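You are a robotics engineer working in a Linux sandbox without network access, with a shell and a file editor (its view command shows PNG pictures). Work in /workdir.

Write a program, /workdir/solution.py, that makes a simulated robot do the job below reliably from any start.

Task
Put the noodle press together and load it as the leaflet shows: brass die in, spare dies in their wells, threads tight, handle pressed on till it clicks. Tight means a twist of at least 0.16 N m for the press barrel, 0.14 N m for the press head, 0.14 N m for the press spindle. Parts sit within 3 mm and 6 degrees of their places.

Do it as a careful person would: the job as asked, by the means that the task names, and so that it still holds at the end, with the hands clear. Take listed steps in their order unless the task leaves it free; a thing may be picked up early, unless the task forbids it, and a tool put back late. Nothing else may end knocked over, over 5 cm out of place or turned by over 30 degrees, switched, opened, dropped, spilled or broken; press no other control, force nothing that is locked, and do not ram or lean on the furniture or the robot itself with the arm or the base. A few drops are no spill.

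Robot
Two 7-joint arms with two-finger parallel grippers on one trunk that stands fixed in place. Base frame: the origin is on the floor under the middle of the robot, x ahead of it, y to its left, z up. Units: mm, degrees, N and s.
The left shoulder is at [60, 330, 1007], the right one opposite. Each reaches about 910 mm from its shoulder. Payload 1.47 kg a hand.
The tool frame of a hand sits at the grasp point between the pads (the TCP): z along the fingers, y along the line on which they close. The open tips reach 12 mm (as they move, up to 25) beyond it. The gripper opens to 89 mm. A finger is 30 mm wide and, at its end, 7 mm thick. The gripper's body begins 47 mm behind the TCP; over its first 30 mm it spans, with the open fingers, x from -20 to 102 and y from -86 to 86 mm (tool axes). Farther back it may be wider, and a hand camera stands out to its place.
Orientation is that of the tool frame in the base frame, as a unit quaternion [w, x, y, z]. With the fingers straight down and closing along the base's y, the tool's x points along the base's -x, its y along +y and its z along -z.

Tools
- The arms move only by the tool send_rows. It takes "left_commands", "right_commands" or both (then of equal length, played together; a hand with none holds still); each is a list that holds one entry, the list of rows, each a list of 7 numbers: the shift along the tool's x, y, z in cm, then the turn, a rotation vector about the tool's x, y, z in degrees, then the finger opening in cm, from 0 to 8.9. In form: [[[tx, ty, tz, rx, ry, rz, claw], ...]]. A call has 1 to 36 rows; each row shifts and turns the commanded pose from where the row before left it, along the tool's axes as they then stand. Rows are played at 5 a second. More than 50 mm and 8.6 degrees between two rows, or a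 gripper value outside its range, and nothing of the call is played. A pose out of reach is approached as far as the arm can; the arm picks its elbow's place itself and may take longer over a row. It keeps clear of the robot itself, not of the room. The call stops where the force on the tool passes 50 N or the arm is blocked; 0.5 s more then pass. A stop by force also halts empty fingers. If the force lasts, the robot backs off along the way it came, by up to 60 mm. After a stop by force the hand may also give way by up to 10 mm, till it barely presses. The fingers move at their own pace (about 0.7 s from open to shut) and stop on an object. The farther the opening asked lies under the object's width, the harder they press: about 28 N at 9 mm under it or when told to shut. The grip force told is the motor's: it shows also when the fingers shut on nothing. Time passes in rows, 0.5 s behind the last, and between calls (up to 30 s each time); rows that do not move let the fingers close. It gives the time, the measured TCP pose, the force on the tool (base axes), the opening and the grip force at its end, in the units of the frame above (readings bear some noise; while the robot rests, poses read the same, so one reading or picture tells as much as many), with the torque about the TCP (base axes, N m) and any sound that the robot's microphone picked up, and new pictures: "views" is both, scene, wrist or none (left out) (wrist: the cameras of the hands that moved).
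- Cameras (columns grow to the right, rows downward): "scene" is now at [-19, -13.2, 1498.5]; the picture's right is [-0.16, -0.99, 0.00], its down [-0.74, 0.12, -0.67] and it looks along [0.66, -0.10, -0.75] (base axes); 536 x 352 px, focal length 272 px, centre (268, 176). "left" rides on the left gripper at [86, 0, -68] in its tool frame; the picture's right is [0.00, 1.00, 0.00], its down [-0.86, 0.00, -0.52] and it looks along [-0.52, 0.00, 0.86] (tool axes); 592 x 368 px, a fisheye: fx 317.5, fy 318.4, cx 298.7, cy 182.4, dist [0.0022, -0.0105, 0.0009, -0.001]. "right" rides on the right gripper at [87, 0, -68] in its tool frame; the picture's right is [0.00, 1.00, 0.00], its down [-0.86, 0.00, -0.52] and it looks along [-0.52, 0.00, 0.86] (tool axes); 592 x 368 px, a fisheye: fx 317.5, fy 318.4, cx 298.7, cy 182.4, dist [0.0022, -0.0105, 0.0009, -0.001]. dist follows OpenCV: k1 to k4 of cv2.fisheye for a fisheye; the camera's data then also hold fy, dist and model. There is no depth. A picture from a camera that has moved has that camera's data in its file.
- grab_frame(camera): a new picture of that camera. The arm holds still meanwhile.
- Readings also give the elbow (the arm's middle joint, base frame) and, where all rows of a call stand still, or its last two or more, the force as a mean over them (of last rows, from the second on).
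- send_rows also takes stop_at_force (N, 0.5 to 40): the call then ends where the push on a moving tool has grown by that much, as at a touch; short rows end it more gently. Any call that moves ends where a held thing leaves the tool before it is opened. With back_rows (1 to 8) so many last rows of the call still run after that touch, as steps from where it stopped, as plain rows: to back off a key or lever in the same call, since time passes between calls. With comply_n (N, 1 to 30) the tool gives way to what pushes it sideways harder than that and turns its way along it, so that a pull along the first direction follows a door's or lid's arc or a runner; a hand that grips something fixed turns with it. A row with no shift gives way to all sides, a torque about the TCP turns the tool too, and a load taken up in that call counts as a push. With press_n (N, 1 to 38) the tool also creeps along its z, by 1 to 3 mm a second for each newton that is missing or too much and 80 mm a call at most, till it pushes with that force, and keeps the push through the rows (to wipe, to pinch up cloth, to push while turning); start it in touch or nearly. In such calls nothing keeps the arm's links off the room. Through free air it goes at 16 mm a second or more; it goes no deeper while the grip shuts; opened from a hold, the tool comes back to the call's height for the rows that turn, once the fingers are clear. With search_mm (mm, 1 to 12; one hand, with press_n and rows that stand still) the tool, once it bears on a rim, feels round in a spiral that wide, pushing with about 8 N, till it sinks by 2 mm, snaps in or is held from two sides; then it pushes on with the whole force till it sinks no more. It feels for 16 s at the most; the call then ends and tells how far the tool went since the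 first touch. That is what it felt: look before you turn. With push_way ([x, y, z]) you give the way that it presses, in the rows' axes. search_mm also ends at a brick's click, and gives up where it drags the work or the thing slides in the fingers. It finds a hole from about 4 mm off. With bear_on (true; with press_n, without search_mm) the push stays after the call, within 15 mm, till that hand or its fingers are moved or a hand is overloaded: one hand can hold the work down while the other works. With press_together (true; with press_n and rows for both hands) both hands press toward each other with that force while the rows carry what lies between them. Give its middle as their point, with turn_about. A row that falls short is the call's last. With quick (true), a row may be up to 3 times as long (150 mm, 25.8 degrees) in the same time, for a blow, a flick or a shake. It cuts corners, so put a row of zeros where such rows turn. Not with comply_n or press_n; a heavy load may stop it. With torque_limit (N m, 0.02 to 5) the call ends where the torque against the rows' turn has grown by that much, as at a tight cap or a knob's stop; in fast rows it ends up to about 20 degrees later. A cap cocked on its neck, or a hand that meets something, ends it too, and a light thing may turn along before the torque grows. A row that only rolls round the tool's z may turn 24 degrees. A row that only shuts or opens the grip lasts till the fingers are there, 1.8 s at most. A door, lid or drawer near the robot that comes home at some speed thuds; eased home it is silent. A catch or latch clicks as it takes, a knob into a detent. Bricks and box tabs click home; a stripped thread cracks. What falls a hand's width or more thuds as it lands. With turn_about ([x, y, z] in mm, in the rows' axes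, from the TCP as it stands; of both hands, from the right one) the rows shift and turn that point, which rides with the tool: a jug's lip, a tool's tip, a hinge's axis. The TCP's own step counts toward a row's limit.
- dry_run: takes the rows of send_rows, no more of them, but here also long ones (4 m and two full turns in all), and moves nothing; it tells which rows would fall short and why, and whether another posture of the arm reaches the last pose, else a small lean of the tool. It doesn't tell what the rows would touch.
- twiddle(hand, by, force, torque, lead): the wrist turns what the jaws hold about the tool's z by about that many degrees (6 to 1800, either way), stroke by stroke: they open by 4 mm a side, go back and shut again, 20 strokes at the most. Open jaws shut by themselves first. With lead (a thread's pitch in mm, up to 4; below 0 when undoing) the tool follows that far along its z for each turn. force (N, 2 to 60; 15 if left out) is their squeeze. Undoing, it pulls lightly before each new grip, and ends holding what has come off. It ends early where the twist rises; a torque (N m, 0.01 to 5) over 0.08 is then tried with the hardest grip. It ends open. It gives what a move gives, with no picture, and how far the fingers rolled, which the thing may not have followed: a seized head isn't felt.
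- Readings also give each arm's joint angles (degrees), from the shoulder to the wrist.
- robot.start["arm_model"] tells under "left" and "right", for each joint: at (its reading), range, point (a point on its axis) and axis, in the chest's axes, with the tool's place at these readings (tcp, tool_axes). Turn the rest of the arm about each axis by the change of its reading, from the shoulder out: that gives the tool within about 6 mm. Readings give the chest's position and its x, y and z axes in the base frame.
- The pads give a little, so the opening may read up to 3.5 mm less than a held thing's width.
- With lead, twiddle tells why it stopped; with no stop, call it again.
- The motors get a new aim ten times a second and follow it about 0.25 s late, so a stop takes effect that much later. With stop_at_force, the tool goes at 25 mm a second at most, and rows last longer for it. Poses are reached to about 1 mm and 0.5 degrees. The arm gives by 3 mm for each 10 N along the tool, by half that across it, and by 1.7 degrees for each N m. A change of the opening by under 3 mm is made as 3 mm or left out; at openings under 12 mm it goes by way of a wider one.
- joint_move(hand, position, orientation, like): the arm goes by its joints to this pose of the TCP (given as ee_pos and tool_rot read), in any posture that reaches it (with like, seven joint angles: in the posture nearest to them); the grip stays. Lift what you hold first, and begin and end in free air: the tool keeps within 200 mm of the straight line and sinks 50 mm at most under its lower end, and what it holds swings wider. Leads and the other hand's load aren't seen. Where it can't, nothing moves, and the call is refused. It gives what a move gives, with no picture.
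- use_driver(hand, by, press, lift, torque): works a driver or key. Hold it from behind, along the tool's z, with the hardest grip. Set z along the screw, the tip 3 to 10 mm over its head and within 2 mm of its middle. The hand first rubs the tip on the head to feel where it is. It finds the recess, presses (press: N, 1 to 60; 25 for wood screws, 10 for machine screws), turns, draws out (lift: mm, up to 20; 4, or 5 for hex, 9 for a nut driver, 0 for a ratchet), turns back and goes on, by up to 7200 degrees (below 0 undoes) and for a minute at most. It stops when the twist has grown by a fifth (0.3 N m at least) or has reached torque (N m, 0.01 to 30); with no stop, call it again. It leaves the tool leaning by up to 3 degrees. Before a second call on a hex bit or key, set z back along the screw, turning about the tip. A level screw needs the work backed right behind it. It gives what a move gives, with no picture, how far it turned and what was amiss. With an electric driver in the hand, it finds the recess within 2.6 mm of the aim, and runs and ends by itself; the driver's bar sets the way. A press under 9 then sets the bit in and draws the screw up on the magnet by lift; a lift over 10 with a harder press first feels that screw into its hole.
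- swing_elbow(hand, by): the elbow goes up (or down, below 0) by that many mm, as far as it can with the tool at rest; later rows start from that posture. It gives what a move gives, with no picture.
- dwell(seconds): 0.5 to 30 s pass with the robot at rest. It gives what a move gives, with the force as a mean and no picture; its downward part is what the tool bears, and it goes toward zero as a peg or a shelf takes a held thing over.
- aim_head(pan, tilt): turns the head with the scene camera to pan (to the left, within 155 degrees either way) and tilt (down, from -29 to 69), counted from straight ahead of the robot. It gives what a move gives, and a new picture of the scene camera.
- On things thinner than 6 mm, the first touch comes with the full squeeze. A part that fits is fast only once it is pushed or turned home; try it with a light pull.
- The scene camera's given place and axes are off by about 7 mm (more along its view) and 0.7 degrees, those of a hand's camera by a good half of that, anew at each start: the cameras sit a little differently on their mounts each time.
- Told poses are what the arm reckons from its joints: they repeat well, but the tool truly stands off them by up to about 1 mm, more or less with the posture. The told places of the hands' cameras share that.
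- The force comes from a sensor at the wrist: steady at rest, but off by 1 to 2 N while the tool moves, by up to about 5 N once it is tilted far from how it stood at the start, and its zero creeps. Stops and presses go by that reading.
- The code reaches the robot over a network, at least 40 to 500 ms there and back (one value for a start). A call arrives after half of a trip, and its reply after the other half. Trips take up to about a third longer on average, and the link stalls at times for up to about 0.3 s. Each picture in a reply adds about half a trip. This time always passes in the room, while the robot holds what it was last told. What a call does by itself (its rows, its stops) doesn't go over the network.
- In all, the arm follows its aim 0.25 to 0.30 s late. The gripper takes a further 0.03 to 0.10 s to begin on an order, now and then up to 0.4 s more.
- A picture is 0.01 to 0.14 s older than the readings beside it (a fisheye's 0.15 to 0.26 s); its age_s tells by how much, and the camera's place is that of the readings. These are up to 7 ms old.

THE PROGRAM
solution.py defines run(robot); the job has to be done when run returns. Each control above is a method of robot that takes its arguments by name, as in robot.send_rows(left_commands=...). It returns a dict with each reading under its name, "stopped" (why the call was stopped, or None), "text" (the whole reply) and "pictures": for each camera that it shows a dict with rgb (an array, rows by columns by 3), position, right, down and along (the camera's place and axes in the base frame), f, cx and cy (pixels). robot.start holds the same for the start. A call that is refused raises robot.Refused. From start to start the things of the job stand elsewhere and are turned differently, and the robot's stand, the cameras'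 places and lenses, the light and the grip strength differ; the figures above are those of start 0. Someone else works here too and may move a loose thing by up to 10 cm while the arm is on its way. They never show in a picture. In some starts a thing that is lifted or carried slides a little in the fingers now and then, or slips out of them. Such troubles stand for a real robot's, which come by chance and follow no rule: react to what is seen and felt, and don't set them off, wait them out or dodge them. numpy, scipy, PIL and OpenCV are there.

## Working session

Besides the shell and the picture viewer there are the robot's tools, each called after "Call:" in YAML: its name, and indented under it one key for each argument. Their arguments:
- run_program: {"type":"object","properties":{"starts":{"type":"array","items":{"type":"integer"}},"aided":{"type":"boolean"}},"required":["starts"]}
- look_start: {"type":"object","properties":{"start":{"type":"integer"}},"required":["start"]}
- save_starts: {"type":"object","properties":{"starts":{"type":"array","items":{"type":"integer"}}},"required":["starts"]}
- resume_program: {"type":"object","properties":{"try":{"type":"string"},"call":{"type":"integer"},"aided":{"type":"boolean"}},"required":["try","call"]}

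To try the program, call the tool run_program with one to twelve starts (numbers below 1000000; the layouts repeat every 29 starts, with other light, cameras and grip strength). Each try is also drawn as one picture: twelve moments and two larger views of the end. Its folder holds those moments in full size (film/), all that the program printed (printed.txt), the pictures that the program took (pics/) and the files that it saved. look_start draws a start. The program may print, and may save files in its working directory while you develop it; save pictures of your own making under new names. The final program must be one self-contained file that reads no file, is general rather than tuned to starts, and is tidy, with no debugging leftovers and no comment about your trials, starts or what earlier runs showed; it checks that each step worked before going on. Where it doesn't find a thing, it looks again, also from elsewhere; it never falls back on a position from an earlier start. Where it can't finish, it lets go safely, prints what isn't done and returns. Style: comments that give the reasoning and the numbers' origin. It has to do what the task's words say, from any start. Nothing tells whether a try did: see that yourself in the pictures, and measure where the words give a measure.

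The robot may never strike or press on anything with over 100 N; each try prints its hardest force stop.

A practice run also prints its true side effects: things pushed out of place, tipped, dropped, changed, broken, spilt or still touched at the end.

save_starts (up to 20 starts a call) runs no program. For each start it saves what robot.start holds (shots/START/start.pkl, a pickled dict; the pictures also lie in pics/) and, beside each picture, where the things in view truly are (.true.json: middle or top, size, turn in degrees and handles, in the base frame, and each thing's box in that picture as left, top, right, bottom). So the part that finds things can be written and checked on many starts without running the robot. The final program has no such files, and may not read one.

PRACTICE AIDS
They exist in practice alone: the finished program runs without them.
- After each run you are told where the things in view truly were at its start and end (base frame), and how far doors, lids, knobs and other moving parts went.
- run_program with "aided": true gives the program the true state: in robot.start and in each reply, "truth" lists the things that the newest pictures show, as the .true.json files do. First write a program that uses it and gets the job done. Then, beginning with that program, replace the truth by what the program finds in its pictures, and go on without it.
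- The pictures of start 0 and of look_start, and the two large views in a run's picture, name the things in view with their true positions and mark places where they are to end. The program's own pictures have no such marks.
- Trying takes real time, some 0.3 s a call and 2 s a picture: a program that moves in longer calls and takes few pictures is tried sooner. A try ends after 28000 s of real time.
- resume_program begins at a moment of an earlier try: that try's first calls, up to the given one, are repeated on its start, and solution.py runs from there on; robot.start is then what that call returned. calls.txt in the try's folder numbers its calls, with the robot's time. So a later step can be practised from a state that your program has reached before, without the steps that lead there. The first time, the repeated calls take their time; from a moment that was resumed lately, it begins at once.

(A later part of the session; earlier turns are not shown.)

View /tmp/m.png

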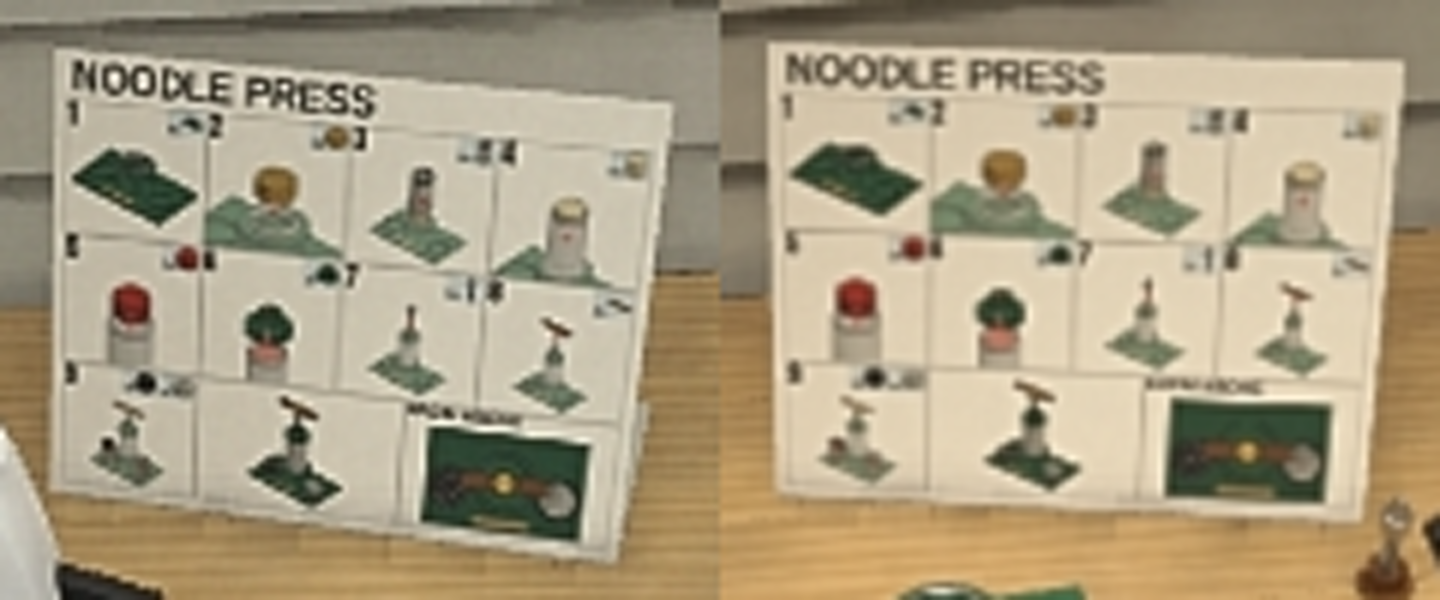

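```bash
mkdir -p /workdir/dev; cd /workdir/dev; cat > lib0.py <<'E'
import numpy as np, cv2, pickle
from scipy.spatial.transform import Rotation as Rot
def qmat(q): return Rot.from_quat([q[1],q[2],q[3],q[0]]).as_matrix()
def mquat(R):
    x,y,z,w=Rot.from_matrix(R).as_quat(); return [float(w),float(x),float(y),float(z)]
DOWN=np.diag([-1.,1,-1])
def down(yaw=0,pitch=0):
    return Rot.from_euler('z',yaw,degrees=True).as_matrix()@Rot.from_euler('y',-pitch,degrees=True).as_matrix()@DOWN
class Bot:
    def __init__(s,robot):
        s.r=robot; s.last=robot.start; s.claw={h:robot.start[h+'_finger_gap'] for h in('left','right')}; s.n=0; s.log=[]
        s.state=dict(robot.start)
    def take(s,r):
        s.last=r; s.state.update(r); return r
    def pose(s,h): return np.array(s.state[h+'_ee_pos']),qmat(s.state[h+'_tool_rot'])
    def rows(s,h,ways,claw,step=40,turn=8):
        p,R=s.pose(h); out=[]
        for q,Q in ways:
            q=np.array(q,float); rv=Rot.from_matrix(R.T@Q).as_rotvec()
            n=int(max(1,np.ceil(np.linalg.norm(q-p)/step),np.ceil(np.degrees(np.linalg.norm(rv))/turn)))
            d=(q-p)/n
            for i in range(n):
                out.append([*map(float,R.T@d/10),*map(float,np.degrees(rv)/n),min(8.9,claw/10)]); R=R@Rot.from_rotvec(rv/n).as_matrix()
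            p=q
        return out
    def go(s,h,p,R=None,claw=None,step=40,turn=8,**kw):
        if claw is not None: s.claw[h]=claw
        if R is None: R=s.pose(h)[1]
        rows=s.rows(h,[(p,R)],s.claw[h],step,turn)
        for i in range(0,len(rows),36):
            r=s.take(s.r.send_rows(**{h+'_commands':[rows[i:i+36]]},**kw))
            if r['stopped']: print('STOPPED',r['stopped']); break
        return r
    def snap(s,c,name):
        r=s.take(s.r.grab_frame(camera=c)); pic=r['pictures'][c]
        pickle.dump(dict(pic=pic,state={k:v for k,v in s.state.items() if k not in('pictures','arm_model')}),open(name+'.pkl','wb'))
        cv2.imwrite(name+'.png',pic['rgb'][...,::-1]); return pic
E
cat > ex1.py <<'E'
def run(robot):
    b=Bot(robot)
    T={t['name']:np.array(t['centre']) for t in robot.start['truth']} if isinstance(robot.start['truth'],list) else None
    print(robot.start['truth'])
    r=b.go('right',[600,-200,1000],down(0,50)); print(r['text']); print({k:v for k,v in r.items() if k not in('text','pictures','truth')})
    b.snap('right','leaf0')
    for i,(y,z) in enumerate([(-110,960),(-290,960),(-290,850),(-110,860)]):
        r=b.go('right',[840,y,z+20],down(0,45)); print(r['right_ee_pos'],r['right_tool_rot'])
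        b.snap('right',f'leaf{i+1}')
    b.go('right',[700,-100,950],down(0,0))
    for n,h,top in [('noodle press stand','right',795),('dough roll','right',780),('silver die','right',755),('press piston','right',760),('press handle','right',755),('press spindle','right',811),
        ('press barrel','left',825),('press head','left',767),('black die','left',755),('brass die','left',755)]:
        c=T[n]; k=n.split()[-1] if 'die' not in n else n.split()[0]
        if n=='press barrel': b.go('right',[500,-400,1000],down())
        p=b.pose(h)[0]; b.go(h,[p[0],p[1],900])
        b.go(h,[c[0],c[1],900],down())
        r=b.go(h,[c[0],c[1],top+30],down()); print(n,c,r[h+'_ee_pos'],r[h+'_tool_rot'],r[h+'_joint angles'])
        b.snap(h,k+'_a')
        r=b.go(h,[c[0]+20,c[1],top+60],down(0,-30)); print(n,c,r[h+'_ee_pos'],r[h+'_tool_rot'],r[h+'_joint angles'])
        b.snap(h,k+'_b')
        b.go(h,[c[0],c[1],900],down())
E
cat lib0.py ex1.py > ../solution.py
python3 -c "
import pickle,numpy as np
for s,pts in [(0,[(219,133),(318,137)]),(4,[(199,132),(293,144)])]:
  c=pickle.load(open(f'../shots/{s}/start.pkl','rb'))['pictures']['scene']
  for u,v in pts:
    d=c['along']+c['right']*(u-c['cx'])/c['f']+c['down']*(v-c['cy'])/c['f']; print(c['position']+d*(735-c['position'][2])/d[2])
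"
```

```text
[938.44842805  51.50254089 735.        ]
[ 844.17682218 -369.07925245  735.        ]
[947.152133   224.16749055 735.        ]
[ 833.25138209 -183.3284843   735.        ]
```

```bash
cd /workdir/dev; python3 - <<'E'
s=open('ex1.py').read()
s=s.replace("[(-110,960),(-290,960),(-290,850),(-110,860)]","[(830,-40,960),(790,-260,960),(770,-260,850),(810,-40,870)]").replace("for i,(y,z) in","for i,(x,y,z) in").replace("[840,y,z+20],down(0,45)","[x,y,z+20],down(-12,45)")
open('ex1.py','w').write(s)
E
cat lib0.py ex1.py > ../solution.py
```

```text
(no output)
```

Call:
run_program:
  starts: [0]
  aided: true

```text
start 0: the program ran to its end; ended at 83 s after 82 calls; force stops 0; side effects: none; picture: runs/004_start0/film.png
truly, at the start (base frame, mm): noodle press stand middle [725.0, -60.0, 765.0], turned -88.0 degrees; brass die middle [622.0, 111.0, 744.0], turned -110.0 degrees; dough roll middle [583.0, -119.0, 757.0], turned -107.0 degrees; press piston middle [604.0, -409.0, 747.0], turned -78.0 degrees; silver die middle [548.0, -282.0, 744.0], turned -118.0 degrees; black die middle [706.0, 161.0, 744.0], turned -52.0 degrees; press barrel middle [748.0, 262.0, 780.0], turned -84.0 degrees; press head middle [834.0, 158.0, 751.0], turned -66.0 degrees; press spindle middle [765.0, -365.0, 773.0], turned -90.0 degrees; press handle middle [696.0, -242.0, 745.0], turned -103.0 degrees
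truly, at the end (base frame, mm): noodle press stand middle [725.0, -60.0, 765.0], turned -88.0 degrees; brass die middle [622.0, 111.0, 744.0], turned -110.0 degrees; dough roll middle [583.0, -119.0, 757.0], turned -107.0 degrees; press piston middle [604.0, -409.0, 747.0], turned -78.0 degrees; silver die middle [548.0, -282.0, 744.0], turned -118.0 degrees; black die middle [706.0, 161.0, 744.0], turned -52.0 degrees; press barrel middle [748.0, 262.0, 780.0], turned -84.0 degrees; press head middle [834.0, 158.0, 751.0], turned -66.0 degrees; press spindle middle [765.0, -365.0, 773.0], turned -90.0 degrees; press handle middle [696.0, -242.0, 745.0], turned -103.0 degrees
765.] [725.5, -58.4, 825.7] [0.0, -0.001, 1.0, 0.001] [22.1, 67.9, 0.3, 34.2, -0.2, 77.8, -157.8]
noodle press stand [725. -60. 765.] [725.7, -58.9, 826.3] [-0.007, -0.001, 1.0, 0.003] [21.8, 74.7, 0.7, 21.4, -0.1, 84.5, -158.0]
dough roll [ 583. -119.  757.] [583.9, -118.7, 809.6] [-0.002, 0.001, 1.0, -0.001] [20.2, 29.2, 2.0, 104.5, -1.4, 46.6, -157.0]
dough roll [ 583. -119.  757.] [602.2, -119.3, 840.4] [-0.259, 0.001, 0.966, 0.001] [14.9, 60.3, 5.7, 45.2, 4.7, 103.0, -161.0]
silver die [ 548. -282.  744.] [548.6, -282.7, 784.0] [0.001, -0.002, 1.0, 0.0] [8.2, 20.4, -2.7, 123.8, 1.5, 35.7, -175.8]
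silver die [ 548. -282.  744.] [568.0, -281.4, 815.6] [-0.261, 0.0, 0.965, 0.001] [3.3, 42.9, 1.6, 79.7, 1.4, 87.5, -175.7]
press piston [ 604. -409.  747.] [604.8, -407.6, 790.8] [-0.001, 0.0, 1.0, 0.001] [-40.9, 34.9, 36.5, 107.7, -27.7, 46.7, -169.8]
press piston [ 604. -409.  747.] [623.5, -408.5, 819.8] [-0.258, 0.002, 0.966, 0.001] [-21.0, 62.2, 32.3, 50.7, -27.1, 103.3, -175.4]
press handle [ 696. -242.  745.] [695.1, -242.4, 784.4] [-0.002, -0.001, 1.0, -0.001] [-17.2, 51.9, 36.0, 80.1, -32.8, 58.8, -154.7]
press handle [ 696. -242.  745.] [705.7, -241.0, 800.0] [-0.138, 0.002, 0.99, 0.002] [-1.1, 74.0, 32.4, 29.3, -27.3, 96.4, -165.6]
press spindle [ 765. -365.  773.] [764.7, -365.2, 842.6] [0.0, 0.0, 1.0, 0.0] [-20.4, 66.9, 46.9, 44.6, -43.0, 80.6, -169.1]
press spindle [ 765. -365.  773.] [765.5, -365.4, 843.9] [-0.015, 0.0, 1.0, -0.002] [-16.3, 70.2, 45.7, 35.5, -42.6, 85.7, -171.6]
press barrel [748. 262. 780.] [747.3, 262.5, 854.0] [-0.002, 0.0, 1.0, 0.0] [21.9, 57.7, -33.6, 54.6, 29.0, 74.8, 174.0]
press barrel [748. 262. 780.] [751.2, 263.1, 858.3] [-0.041, -0.002, 0.999, 0.001] [16.0, 72.4, -48.8, 27.2, 45.5, 93.7, 176.1]
press head [834. 158. 751.] [764.3, 238.9, 894.8] [0.001, 0.002, 1.0, -0.003] [18.2, 74.2, -69.0, 23.0, 65.1, 96.6, 176.5]
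press head [834. 158. 751.] [764.0, 238.1, 894.0] [0.001, 0.002, 1.0, -0.003] [18.4, 74.2, -69.0, 23.2, 65.1, 96.5, 176.5]
black die [706. 161. 744.] [706.1, 160.9, 785.4] [0.001, -0.001, 1.0, 0.001] [51.4, 79.7, -78.9, 66.7, 76.0, 83.9, 166.6]
black die [706. 161. 744.] [711.2, 161.3, 795.0] [-0.081, 0.0, 0.997, 0.0] [34.8, 86.8, -92.7, 39.1, 89.3, 103.5, 175.5]
brass die [622. 111. 744.] [622.3, 111.2, 784.8] [0.0, -0.003, 1.0, 0.0] [72.0, 91.9, -95.4, 88.6, 92.0, 95.4, 164.0]
brass die [622. 111. 744.] [635.1, 111.8, 805.1] [-0.172, -0.001, 0.985, -0.002] [45.6, 86.8, -95.2, 49.9, 89.5, 115.8, 175.3]
```

```bash
cd /workdir/runs/004_start0; ls . pics film; head -c 3500 printed.txt; cat calls.txt | head -20
```

```text
.:
barrel_a.pkl
barrel_a.png
barrel_b.pkl
barrel_b.png
black_a.pkl
black_a.png
black_b.pkl
black_b.png
brass_a.pkl
brass_a.png
brass_b.pkl
brass_b.png
calls.txt
film
film.png
handle_a.pkl
handle_a.png
handle_b.pkl
handle_b.png
head_a.pkl
head_a.png
head_b.pkl
head_b.png
leaf0.pkl
leaf0.png
leaf1.pkl
leaf1.png
leaf2.pkl
leaf2.png
leaf3.pkl
leaf3.png
leaf4.pkl
leaf4.png
pics
piston_a.pkl
piston_a.png
piston_b.pkl
piston_b.png
printed.txt
roll_a.pkl
roll_a.png
roll_b.pkl
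roll_b.png
silver_a.pkl
silver_a.png
silver_b.pkl
silver_b.png
solution.py
spindle_a.pkl
spindle_a.png
spindle_b.pkl
spindle_b.png
stand_a.pkl
stand_a.png
stand_b.pkl
stand_b.png

film:
00_0s.png
01_7s.png
02_20s.png
03_26s.png
04_31s.png
05_42s.png
06_47s.png
07_59s.png
08_64s.png
09_69s.png
10_81s.png
11_83s.png

pics:
000_left.json
000_left.png
000_right.json
000_right.png
000_scene.json
000_scene.png
002_right.json
002_right.png
004_right.json
004_right.png
007_right.json
007_right.png
009_right.json
009_right.png
011_right.json
011_right.png
017_right.json
017_right.png
019_right.json
019_right.png
025_right.json
025_right.png
028_right.json
028_right.png
034_right.json
034_right.png
036_right.json
036_right.png
042_right.json
042_right.png
044_right.json
044_right.png
050_right.json
050_right.png
053_right.json
053_right.png
059_right.json
059_right.png
061_right.json
061_right.png
068_left.json
068_left.png
071_left.json
071_left.png
076_left.json
076_left.png
079_left.json
079_left.png
085_left.json
085_left.png
087_left.json
087_left.png
093_left.json
093_left.png
095_left.json
095_left.png
[{'name': 'noodle press stand', 'centre': [725.0, -60.0, 765.0], 'size': [204.0, 124.0, 60.0], 'yaw': -88.0, 'tilt': 0, 'foot_top_z': [735.0, 795.0]}, {'name': 'brass die', 'centre': [622.0, 111.0, 744.0], 'size': [46.0, 46.0, 18.0], 'yaw': -110.0, 'tilt': 0, 'foot_top_z': [735.0, 753.0]}, {'name': 'dough roll', 'centre': [583.0, -119.0, 757.0], 'size': [43.0, 43.0, 44.0], 'yaw': -107.0, 'tilt': 0, 'foot_top_z': [735.0, 779.0]}, {'name': 'press piston', 'centre': [604.0, -409.0, 747.0], 'size': [46.0, 46.0, 24.0], 'yaw': -78.0, 'tilt': 0, 'foot_top_z': [735.0, 759.0]}, {'name': 'silver die', 'centre': [548.0, -282.0, 744.0], 'size': [46.0, 46.0, 18.0], 'yaw': -118.0, 'tilt':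 0, 'foot_top_z': [735.0, 753.0]}, {'name': 'black die', 'centre': [706.0, 161.0, 744.0], 'size': [46.0, 46.0, 18.0], 'yaw': -52.0, 'tilt': 0, 'foot_top_z': [735.0, 753.0]}, {'name': 'press barrel', 'centre': [748.0, 262.0, 780.0], 'size': [64.0, 64.0, 90.0], 'yaw': -84.0, 'tilt': 0, 'foot_top_z': [735.0, 825.0]}, {'name': 'press head', 'centre': [834.0, 158.0, 751.0], 'size': [62.0, 62.0, 32.0], 'yaw': -66.0, 'tilt': 0, 'foot_top_z': [735.0, 767.0]}, {'name': 'press spindle', 'centre': [765.0, -365.0, 773.0], 'size': [22.0, 22.0, 76.0], 'yaw': -90.0, 'tilt': 0, 'foot_top_z': [735.0, 811.0]}, {'name': 'press handle', 'centre': [696.0, -242.0, 745.0], 'size': [112.0, 26.0, 20.0], 'yaw': -103.0, 'tilt': 0, 'foot_top_z': [735.0, 755.0]}]
t: 2.0
left_ee_pos: [391.5, 555.3, 1085.4]
left_tool_rot: [0.0, 0.001, 1.0, 0.0]
left_contact_force: [0.0, -0.1, -0.1]
left_torque: [0.02, 0.0, 0.01]
left_finger_gap: 88.8
left_finger_force: 0.0
left_joint angles: [-32.7, -15.0, -1.3, 113.1, -0.4, 81.9, 146.0]
left_elbow: [38.1, 316.9, 1304.0]
right_ee_pos: [600.8, -200.6, 1000.3]
right_tool_rot: [0.424, 0.002, 0.906, 0.0]
right_contact_force: [0.5, 0.3, 0.0]
right_torque: [-0.02, 0.04, -0.04]
right_finger_gap: 88.8
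right_finger_force: 0.0
right_joint angles: [53.1, -5.2, -42.9, 131.9, -80.6, 10.3, -95.5]
right_elbow: [96.0, -342.0, 1302.1]
right joints allow a turn about the tool's z of: [270.0, -80.0]
chest position: [0.2, 0.1, 1007.0]
chest axes: [[1.0, 0.0, -0.0001], [0.0, 1.0, 0.0], [0.0001, 0.0, 1.0]]
head pan, tilt: [-9.0, 48.2]
{'stopped': None, 't': 2.0, 'left_ee_pos': [391.5, 555.3, 1085.4], 'left_tool_rot': [0.0, 0.001, 1.0, 0.0], 'left_contact_force': [0.0, -0.1, -0.1], 'left_torque': [0.02, 0.0, 0.01], 'left_finger_gap': 88.8, 'left_finger_force': 0.0, 'left_joint angles': [-32.7, -15.0, -1.3, 113.1, -0.4, 81.9, 146.0], 'left_elbow': [38.1, 316.9, 1304.0], 'right_ee_pos': [600.8, -200.6, 1000.3], 'right_tool_rot': [0.424, 0.002, 0.906, 0.0], 'right_contact_force': [0.5, 0.3, 0.0], 'right_torque': [-0.02, 0.04, -0.04], 'right_finger_gap': 88.8, 'right_finger_force': 0.0, 'right_joint angles': [53.1, -5.2, -42.9, 131.9, -80.6, 10.3, -95.5], 'right_elbow': [96.0, -342.0, 1302.1], "right joints allow a turn about the tool's z of": [270.0, -80.0], 'chest position': [0.2, 0.1, 1007.0], 'chest axes': [[1.0, 0.0, -0.0001], [0.0, 1.0, 0.0], [0.0001, 0.0, 1.0]], 'head pan, tilt': [-9.0, 48.2]}
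[828.7, -39.0, 978.0] [0.378, 0.093, 0.92, -0.041]
[789.5, -259.1, 980.2] [0.381, 0.097, 0.919, -0.04]
[770.7, -260.5, 870.7] [0.382, 0.098, 0.918, -0.04]
[809.7, -41.3, 890.4] [0.381, 0.098, 0.919, -0.039]
noodle press stand [725. -60. 765.] [725.5, -58.4, 825.7] [0.0, -0.001, 1.0, 0.001] [22.1, 67.9, 0.3, 34.2, -0.2, 77.8, -157.8]
noodle press stand [725. -60. 765.] [725.7, -58.9, 826.3] [-0.1 2.0 s send_rows
2 2.1 s grab_frame
3 4.5 s send_rows
4 4.5 s grab_frame
5 7.2 s send_rows
6 7.2 s grab_frame
7 9.2 s send_rows
8 9.3 s grab_frame
9 11.9 s send_rows
10 12.0 s grab_frame
11 13.9 s send_rows
12 15.0 s send_rows
13 16.1 s send_rows
14 17.9 s send_rows
15 17.9 s grab_frame
16 18.8 s send_rows
17 18.8 s grab_frame
18 20.0 s send_rows
19 21.0 s send_rows
20 22.8 s send_rows
```

```bash
cd /workdir; cat > dev/mont.py <<'E'
import sys,cv2,numpy as np
# usage: mont.py out cols scale [crop=x0,y0,x1,y1] [rot] files...
a=sys.argv[1:]; out=a[0]; cols=int(a[1]); sc=float(a[2]); fs=a[3:]; crop=None; rot=False
if fs[0].startswith('crop='): crop=list(map(int,fs[0][5:].split(','))); fs=fs[1:]
if fs[0]=='rot': rot=True; fs=fs[1:]
ims=[]
for f in fs:
    i=cv2.imread(f)
    if crop: i=i[crop[1]:crop[3],crop[0]:crop[2]]
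    if rot: i=i[::-1,::-1]
    i=cv2.resize(i,None,fx=sc,fy=sc,interpolation=cv2.INTER_CUBIC if sc>1 else cv2.INTER_AREA)
    cv2.putText(i,f[-34:],(3,13),0,0.45,(0,0,0),3); cv2.putText(i,f[-34:],(3,13),0,0.45,(0,255,255),1); ims.append(i)
H=max(i.shape[0] for i in ims);W=max(i.shape[1] for i in ims)
ims=[cv2.copyMakeBorder(i,0,H-i.shape[0],0,W-i.shape[1],0) for i in ims]
while len(ims)%cols: ims.append(np.zeros((H,W,3),np.uint8))
cv2.imwrite(out,np.vstack([np.hstack(ims[i:i+cols]) for i in range(0,len(ims),cols)]))
E
cd runs/004_start0; python3 ../../dev/mont.py /tmp/m.png 2 1.6 rot leaf1.png leaf2.png leaf4.png leaf3.png
```

```text
(no output)
```

View /tmp/m.png

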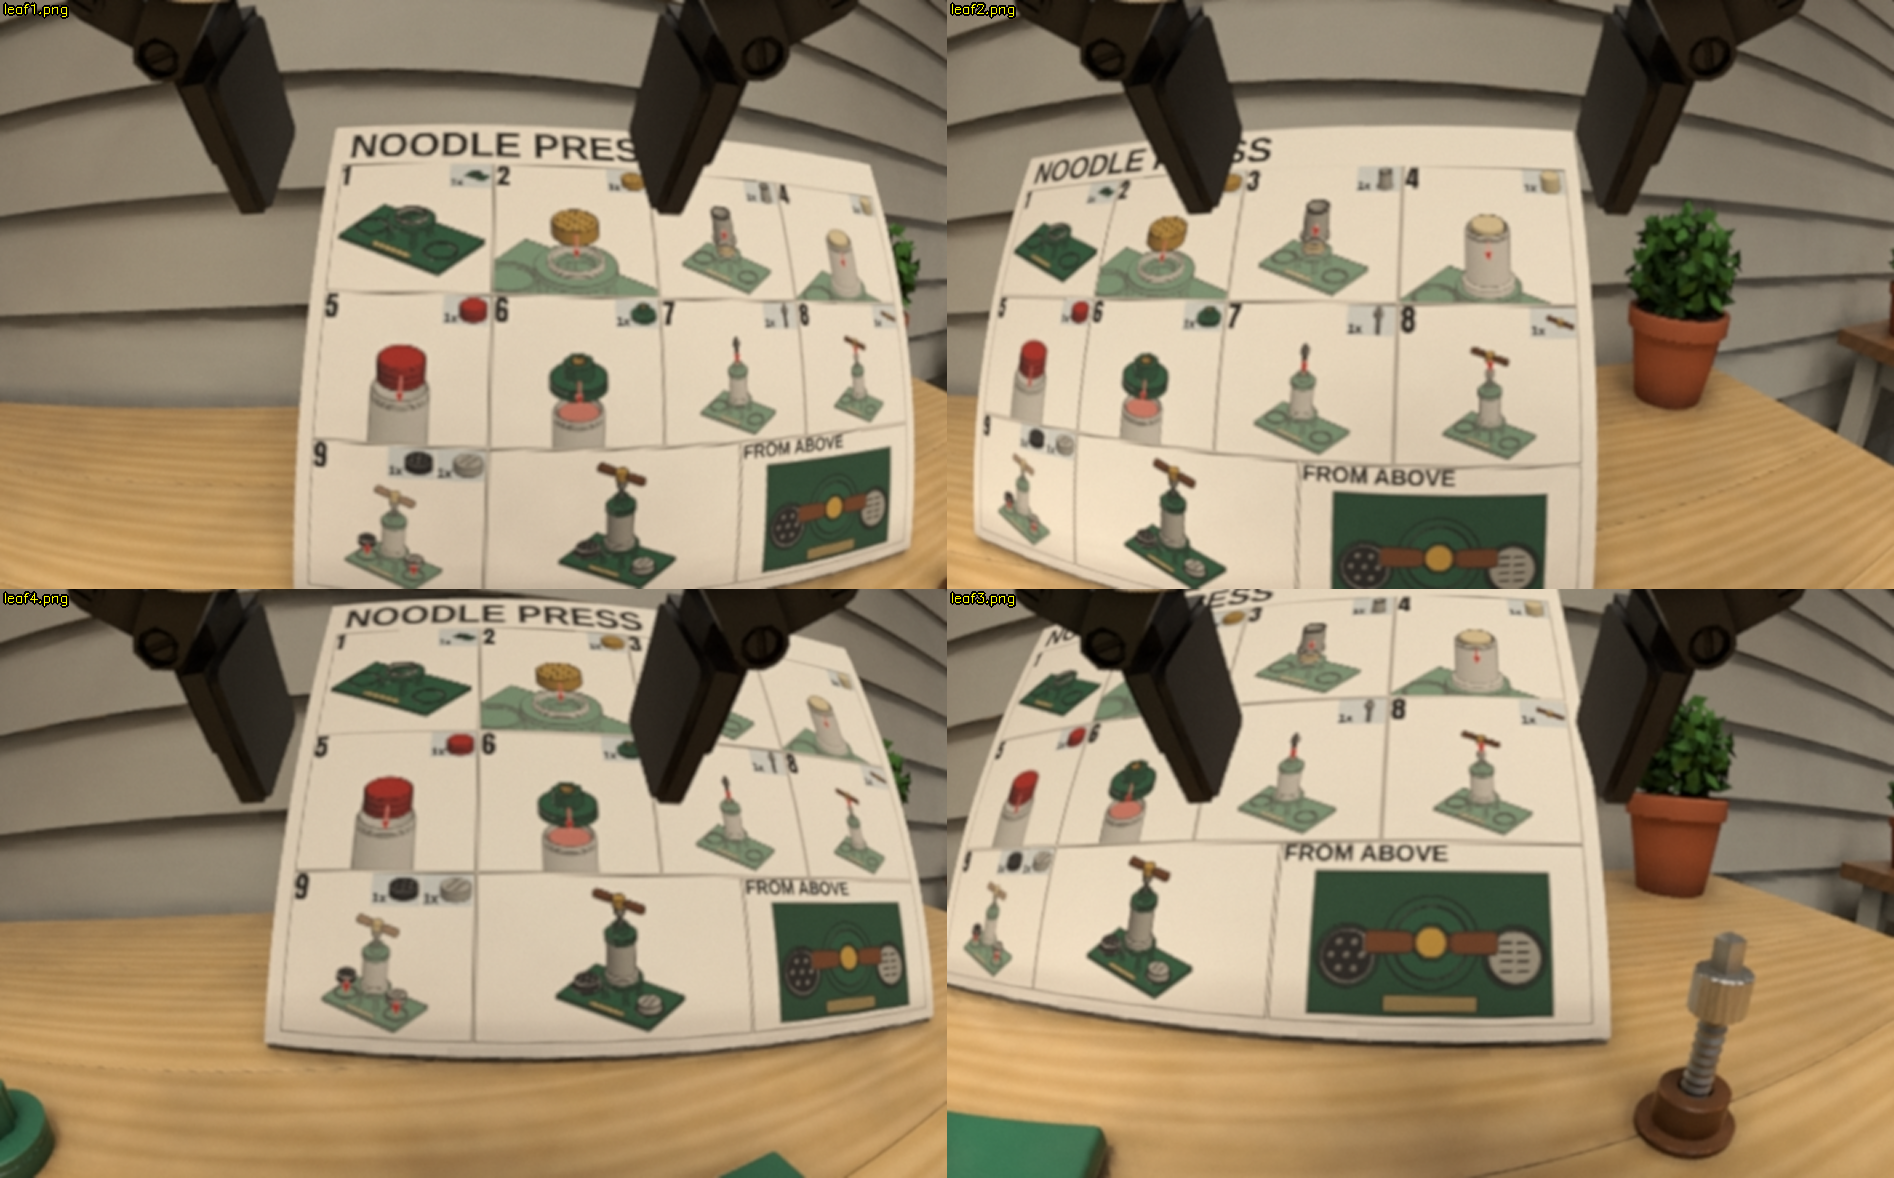

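```bash
cd /workdir/runs/004_start0; python3 ../../dev/mont.py /tmp/m.png 4 1.6 crop=150,40,450,320 rot stand_a.png roll_a.png roll_b.png silver_a.png piston_a.png piston_b.png handle_a.png spindle_a.png barrel_a.png head_a.png black_a.png brass_a.png; python3 ../../dev/mont.py /tmp/m2.png 2 1.5 rot stand_a.png handle_b.png head_a.png brass_b.png
```

```text
(no output)
```

View /tmp/m.png

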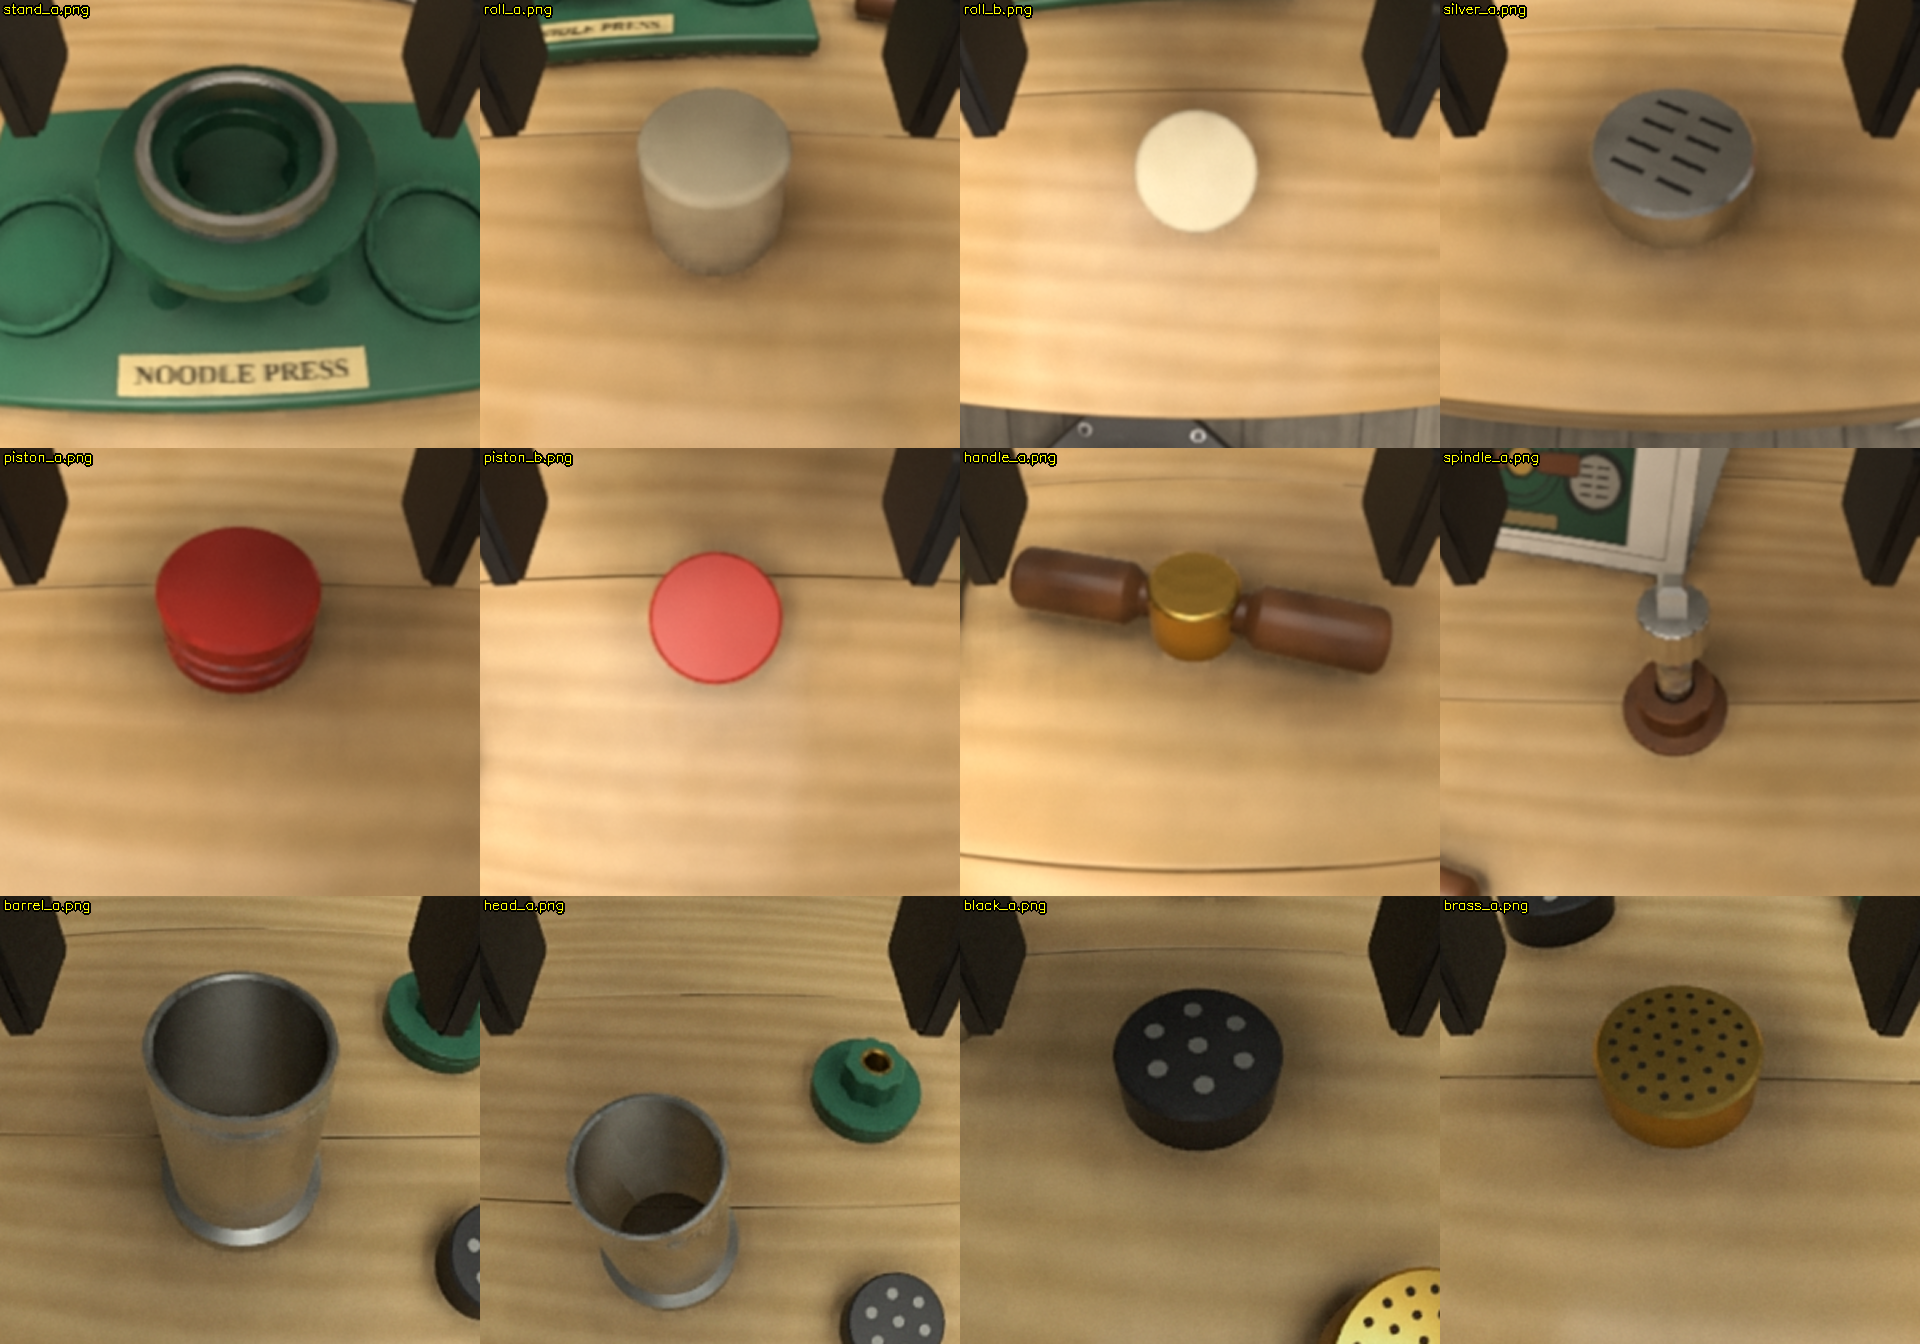

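View /tmp/m2.png

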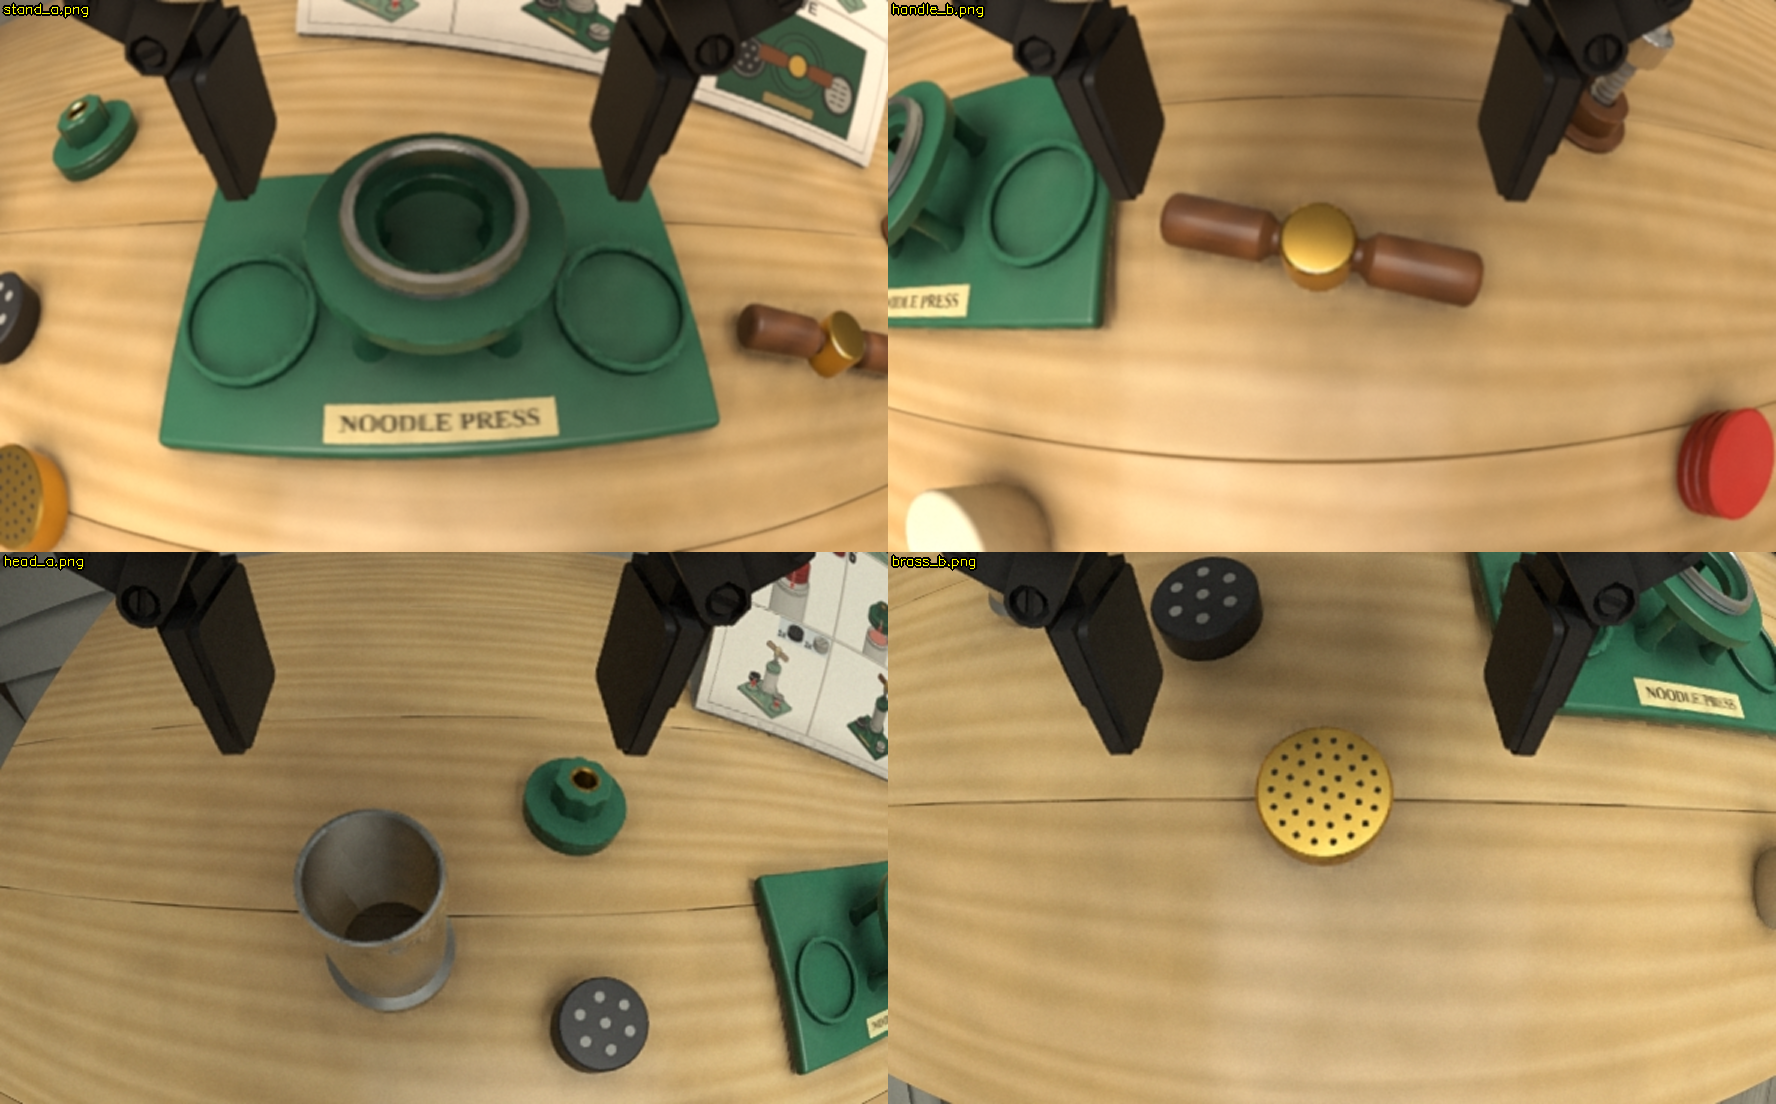

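```bash
cd /workdir/dev; cat > ex2.py <<'E'
def show(r,h,tag=''):
    print(tag,'t',r['t'],r[h+'_ee_pos'],r[h+'_tool_rot'],'F',r[h+'_contact_force'],'T',r[h+'_torque'],'gap',r[h+'_finger_gap'],r[h+'_finger_force'],'|',r['stopped'],'|',{k:v for k,v in r.items() if not k.startswith(('left_','right','chest','head')) and k not in('t','text','pictures','truth','stopped')})
def run(robot):
    b=Bot(robot); h='right'
    T={t['name']:np.array(t['centre']) for t in robot.start['truth']}
    b.go(h,[540,-130,850],down())
    for g in (89,70,56,46,36,22,0):
        show(b.go(h,[540,-130,768],down(),claw=g),h,f'g{g}')
        show(b.take(robot.dwell(seconds=1)),h,'dw')
        b.snap(h,f'fing{g}')
        r=b.go(h,[540,-130,740],down(),step=1,stop_at_force=3); show(r,h,'touch')
        if g==89: print(r['text'])
        show(b.take(robot.dwell(seconds=1)),h,'dw')
        b.go(h,[540,-130,775],down())
    # chaining
    b.go(h,[540,-130,850],down(),claw=89)
    for i in range(4):
        show(b.take(robot.send_rows(right_commands=[[[0,0,0,0,0,0,8.9]]])),h,'zero')
    for i in range(4):
        show(b.take(robot.send_rows(right_commands=[[[0.03,0,0,0,0,0,8.9]]])),h,'0.3mm')
    c=T['noodle press stand']
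    # side views of the stand
    b.go(h,[c[0]-20,c[1],870],down(0,40)); b.snap(h,'st_side')
    b.go(h,[c[0]+10,c[1],830],down(0,40)); b.snap(h,'st_side1')
    b.go(h,[c[0]-20,c[1],870],down(0,0)); b.snap(h,'st_top0')
    b.go(h,[c[0],c[1],860],down(0,-15)); b.snap(h,'st_top1')
    b.go(h,[c[0],c[1],830],down(0,0)); b.snap(h,'st_top2')
    b.go(h,[c[0],c[1],830],down(0,0),claw=0)
    # seat depth and floor with shut fingers is impossible (30 wide): feel the neck's top and the flange
    b.go(h,[c[0],c[1],830],down(0,0),claw=70)
    r=b.go(h,[c[0],c[1],790],down(),step=1.5,stop_at_force=3); show(r,h,'flange')
    p=np.array(r[h+'_ee_pos'])+[0,0,4.]
    b.go(h,p,down())
    show(b.go(h,p,down(),claw=0),h,'grip neck')
    show(b.take(robot.dwell(seconds=1)),h,'dw')
    show(b.go(h,p+[0,0,10],down(),step=1,stop_at_force=25),h,'lift')
    show(b.take(robot.dwell(seconds=1)),h,'dw')
    r=b.take(robot.grab_frame(camera='scene')); print([t for t in r['truth'] if 'stand' in t['name']])
    show(b.go(h,p,down(),step=1,stop_at_force=25),h,'lower')
    show(b.go(h,p+[-5,0,0],down(),step=1,stop_at_force=25),h,'drag')
    show(b.take(robot.dwell(seconds=1)),h,'dw')
    b.go(h,b.pose(h)[0],down(),claw=89)
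    b.go(h,[c[0],c[1],900],down())
    s=T['press spindle']
    b.go(h,[s[0]-20,s[1],900],down(0,50))
    b.go(h,[s[0]-10,s[1],845],down(0,55)); b.snap(h,'sp_side')
    b.go(h,[s[0]-10,s[1],900],down(0,55))
    h='left'; s=T['press barrel']
    b.go(h,[s[0]-40,s[1],920],down(0,45))
    b.go(h,[s[0]-30,s[1],860],down(0,50)); b.snap(h,'ba_side')
    s=T['press head']
    b.go(h,[s[0]-30,s[1],900],down(0,45))
    b.go(h,[s[0]-10,s[1],830],down(0,45)); b.snap(h,'he_side')
    b.go(h,[s[0],s[1],800],down(0,20)); b.snap(h,'he_top')
E
cat lib0.py ex2.py > ../solution.py
```

```text
(no output)
```

Call:
run_program:
  starts: [24]
  aided: true

```text
start 24: the program ran to its end; ended at 111 s after 88 calls; force stops 0; side effects: none; picture: runs/005_start24/film.png
truly, at the start (base frame, mm): noodle press stand middle [670.0, -47.0, 765.0], turned -91.0 degrees; brass die middle [552.0, 72.0, 744.0], turned -122.0 degrees; dough roll middle [630.0, -209.0, 757.0], turned -82.0 degrees; press piston middle [608.0, -402.0, 747.0], turned -64.0 degrees; silver die middle [581.0, -291.0, 744.0], turned -94.0 degrees; black die middle [591.0, 163.0, 744.0], turned -88.0 degrees; press barrel middle [863.0, 252.0, 780.0], turned -111.0 degrees; press head middle [800.0, 113.0, 751.0], turned -85.0 degrees; press spindle middle [765.0, -365.0, 773.0], turned -90.0 degrees; press handle middle [753.0, -237.0, 745.0], turned -79.0 degrees
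truly, at the end (base frame, mm): noodle press stand middle [669.0, -48.0, 765.0], turned -92.0 degrees; brass die middle [552.0, 72.0, 744.0], turned -122.0 degrees; dough roll middle [630.0, -209.0, 757.0], turned -82.0 degrees; press piston middle [608.0, -402.0, 747.0], turned -64.0 degrees; silver die middle [581.0, -291.0, 744.0], turned -94.0 degrees; black die middle [591.0, 163.0, 744.0], turned -88.0 degrees; press barrel middle [863.0, 252.0, 780.0], turned -111.0 degrees; press head middle [800.0, 113.0, 751.0], turned -85.0 degrees; press spindle middle [765.0, -365.0, 773.0], turned -90.0 degrees; press handle middle [753.0, -237.0, 745.0], turned -79.0 degrees; leaflet middle [1038.0, -68.0, 868.0], turned -77.0 degrees; potted basil middle [1090.0, -620.0, 841.0], turned 180.0 degrees
05, 0.03, 0.0] gap 88.8 0.1 | None | {}
zero t 64.7 [539.9, -129.9, 850.1] [0.002, 0.002, 1.0, 0.002] F [0.1, 0.4, -0.2] T [-0.05, 0.01, 0.0] gap 88.8 0.0 | None | {}
zero t 65.5 [539.9, -129.8, 850.1] [0.002, 0.002, 1.0, 0.002] F [0.1, 0.4, -0.5] T [-0.06, 0.01, 0.01] gap 88.8 0.1 | None | {}
0.3mm t 66.3 [539.9, -129.9, 850.1] [0.002, 0.002, 1.0, 0.002] F [-0.2, 0.0, -0.5] T [0.01, -0.03, 0.0] gap 88.8 0.1 | None | {}
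0.3mm t 67.1 [539.9, -129.8, 850.1] [0.002, 0.002, 1.0, 0.002] F [-0.1, 0.1, -0.2] T [-0.01, -0.01, 0.0] gap 88.8 0.0 | None | {}
0.3mm t 67.9 [538.8, -129.6, 850.1] [0.002, 0.002, 1.0, 0.002] F [-0.1, 0.3, -0.1] T [-0.04, -0.02, 0.01] gap 88.8 0.0 | None | {}
0.3mm t 68.7 [538.9, -129.6, 850.1] [0.002, 0.002, 1.0, 0.002] F [-0.1, 0.4, -0.1] T [-0.06, -0.01, 0.01] gap 88.8 0.1 | None | {}
STOPPED stopped in row 19 (right hand): the force on the tool changed by as much as was asked; the commanded pose now lies on the row's line, as far along as the tool got
flange t 82.1 [669.8, -47.1, 805.8] [0.0, -0.001, 1.0, -0.001] F [-0.1, 0.1, 0.8] T [-0.03, -0.02, 0.01] gap 70.0 0.3 | stopped in row 19 (right hand): the force on the tool changed by as much as was asked; the commanded pose now lies on the row's line, as far along as the tool got | {'stopped in row 19 (right hand)': "the force on the tool changed by as much as was asked; the commanded pose now lies on the row's line, as far along as the tool got"}
grip neck t 84.4 [669.4, -46.9, 810.0] [0.001, -0.001, 1.0, 0.003] F [-0.2, 0.7, 2.8] T [-0.46, 0.0, 0.11] gap 56.0 28.4 | None | {}
dw t 86.0 [669.4, -46.9, 809.9] [0.001, -0.001, 1.0, 0.003] F [-0.2, 0.6, 3.0] T [-0.47, 0.01, 0.04] gap 56.0 28.1 | None | {}
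lift t 88.6 [668.8, -47.5, 810.5] [-0.002, 0.001, 1.0, -0.001] F [3.5, 3.0, -13.7] T [0.08, -0.09, -0.05] gap 56.0 27.9 | None | {}
dw t 90.1 [668.6, -47.6, 810.6] [-0.003, 0.0, 1.0, -0.001] F [3.1, 2.2, -13.6] T [0.23, -0.07, -0.03] gap 56.0 27.6 | None | {}
[{'name': 'noodle press stand', 'centre': [669.0, -47.0, 765.0], 'size': [204.0, 124.0, 60.0], 'yaw': -91.0, 'tilt': 0, 'foot_top_z': [735.0, 795.0]}]
lower t 91.2 [668.7, -47.6, 810.7] [-0.005, 0.0, 1.0, -0.001] F [-3.0, 0.2, -13.8] T [-0.16, 0.07, -0.01] gap 56.0 27.6 | None | {}
drag t 92.8 [667.5, -47.8, 811.2] [0.003, 0.001, 1.0, 0.001] F [2.7, 0.8, -16.2] T [-0.13, 0.01, 0.0] gap 56.0 27.4 | None | {}
dw t 94.4 [667.4, -47.8, 811.2] [0.003, 0.001, 1.0, 0.001] F [2.9, 0.8, -16.2] T [-0.18, -0.01, 0.02] gap 56.0 28.0 | None | {}
```

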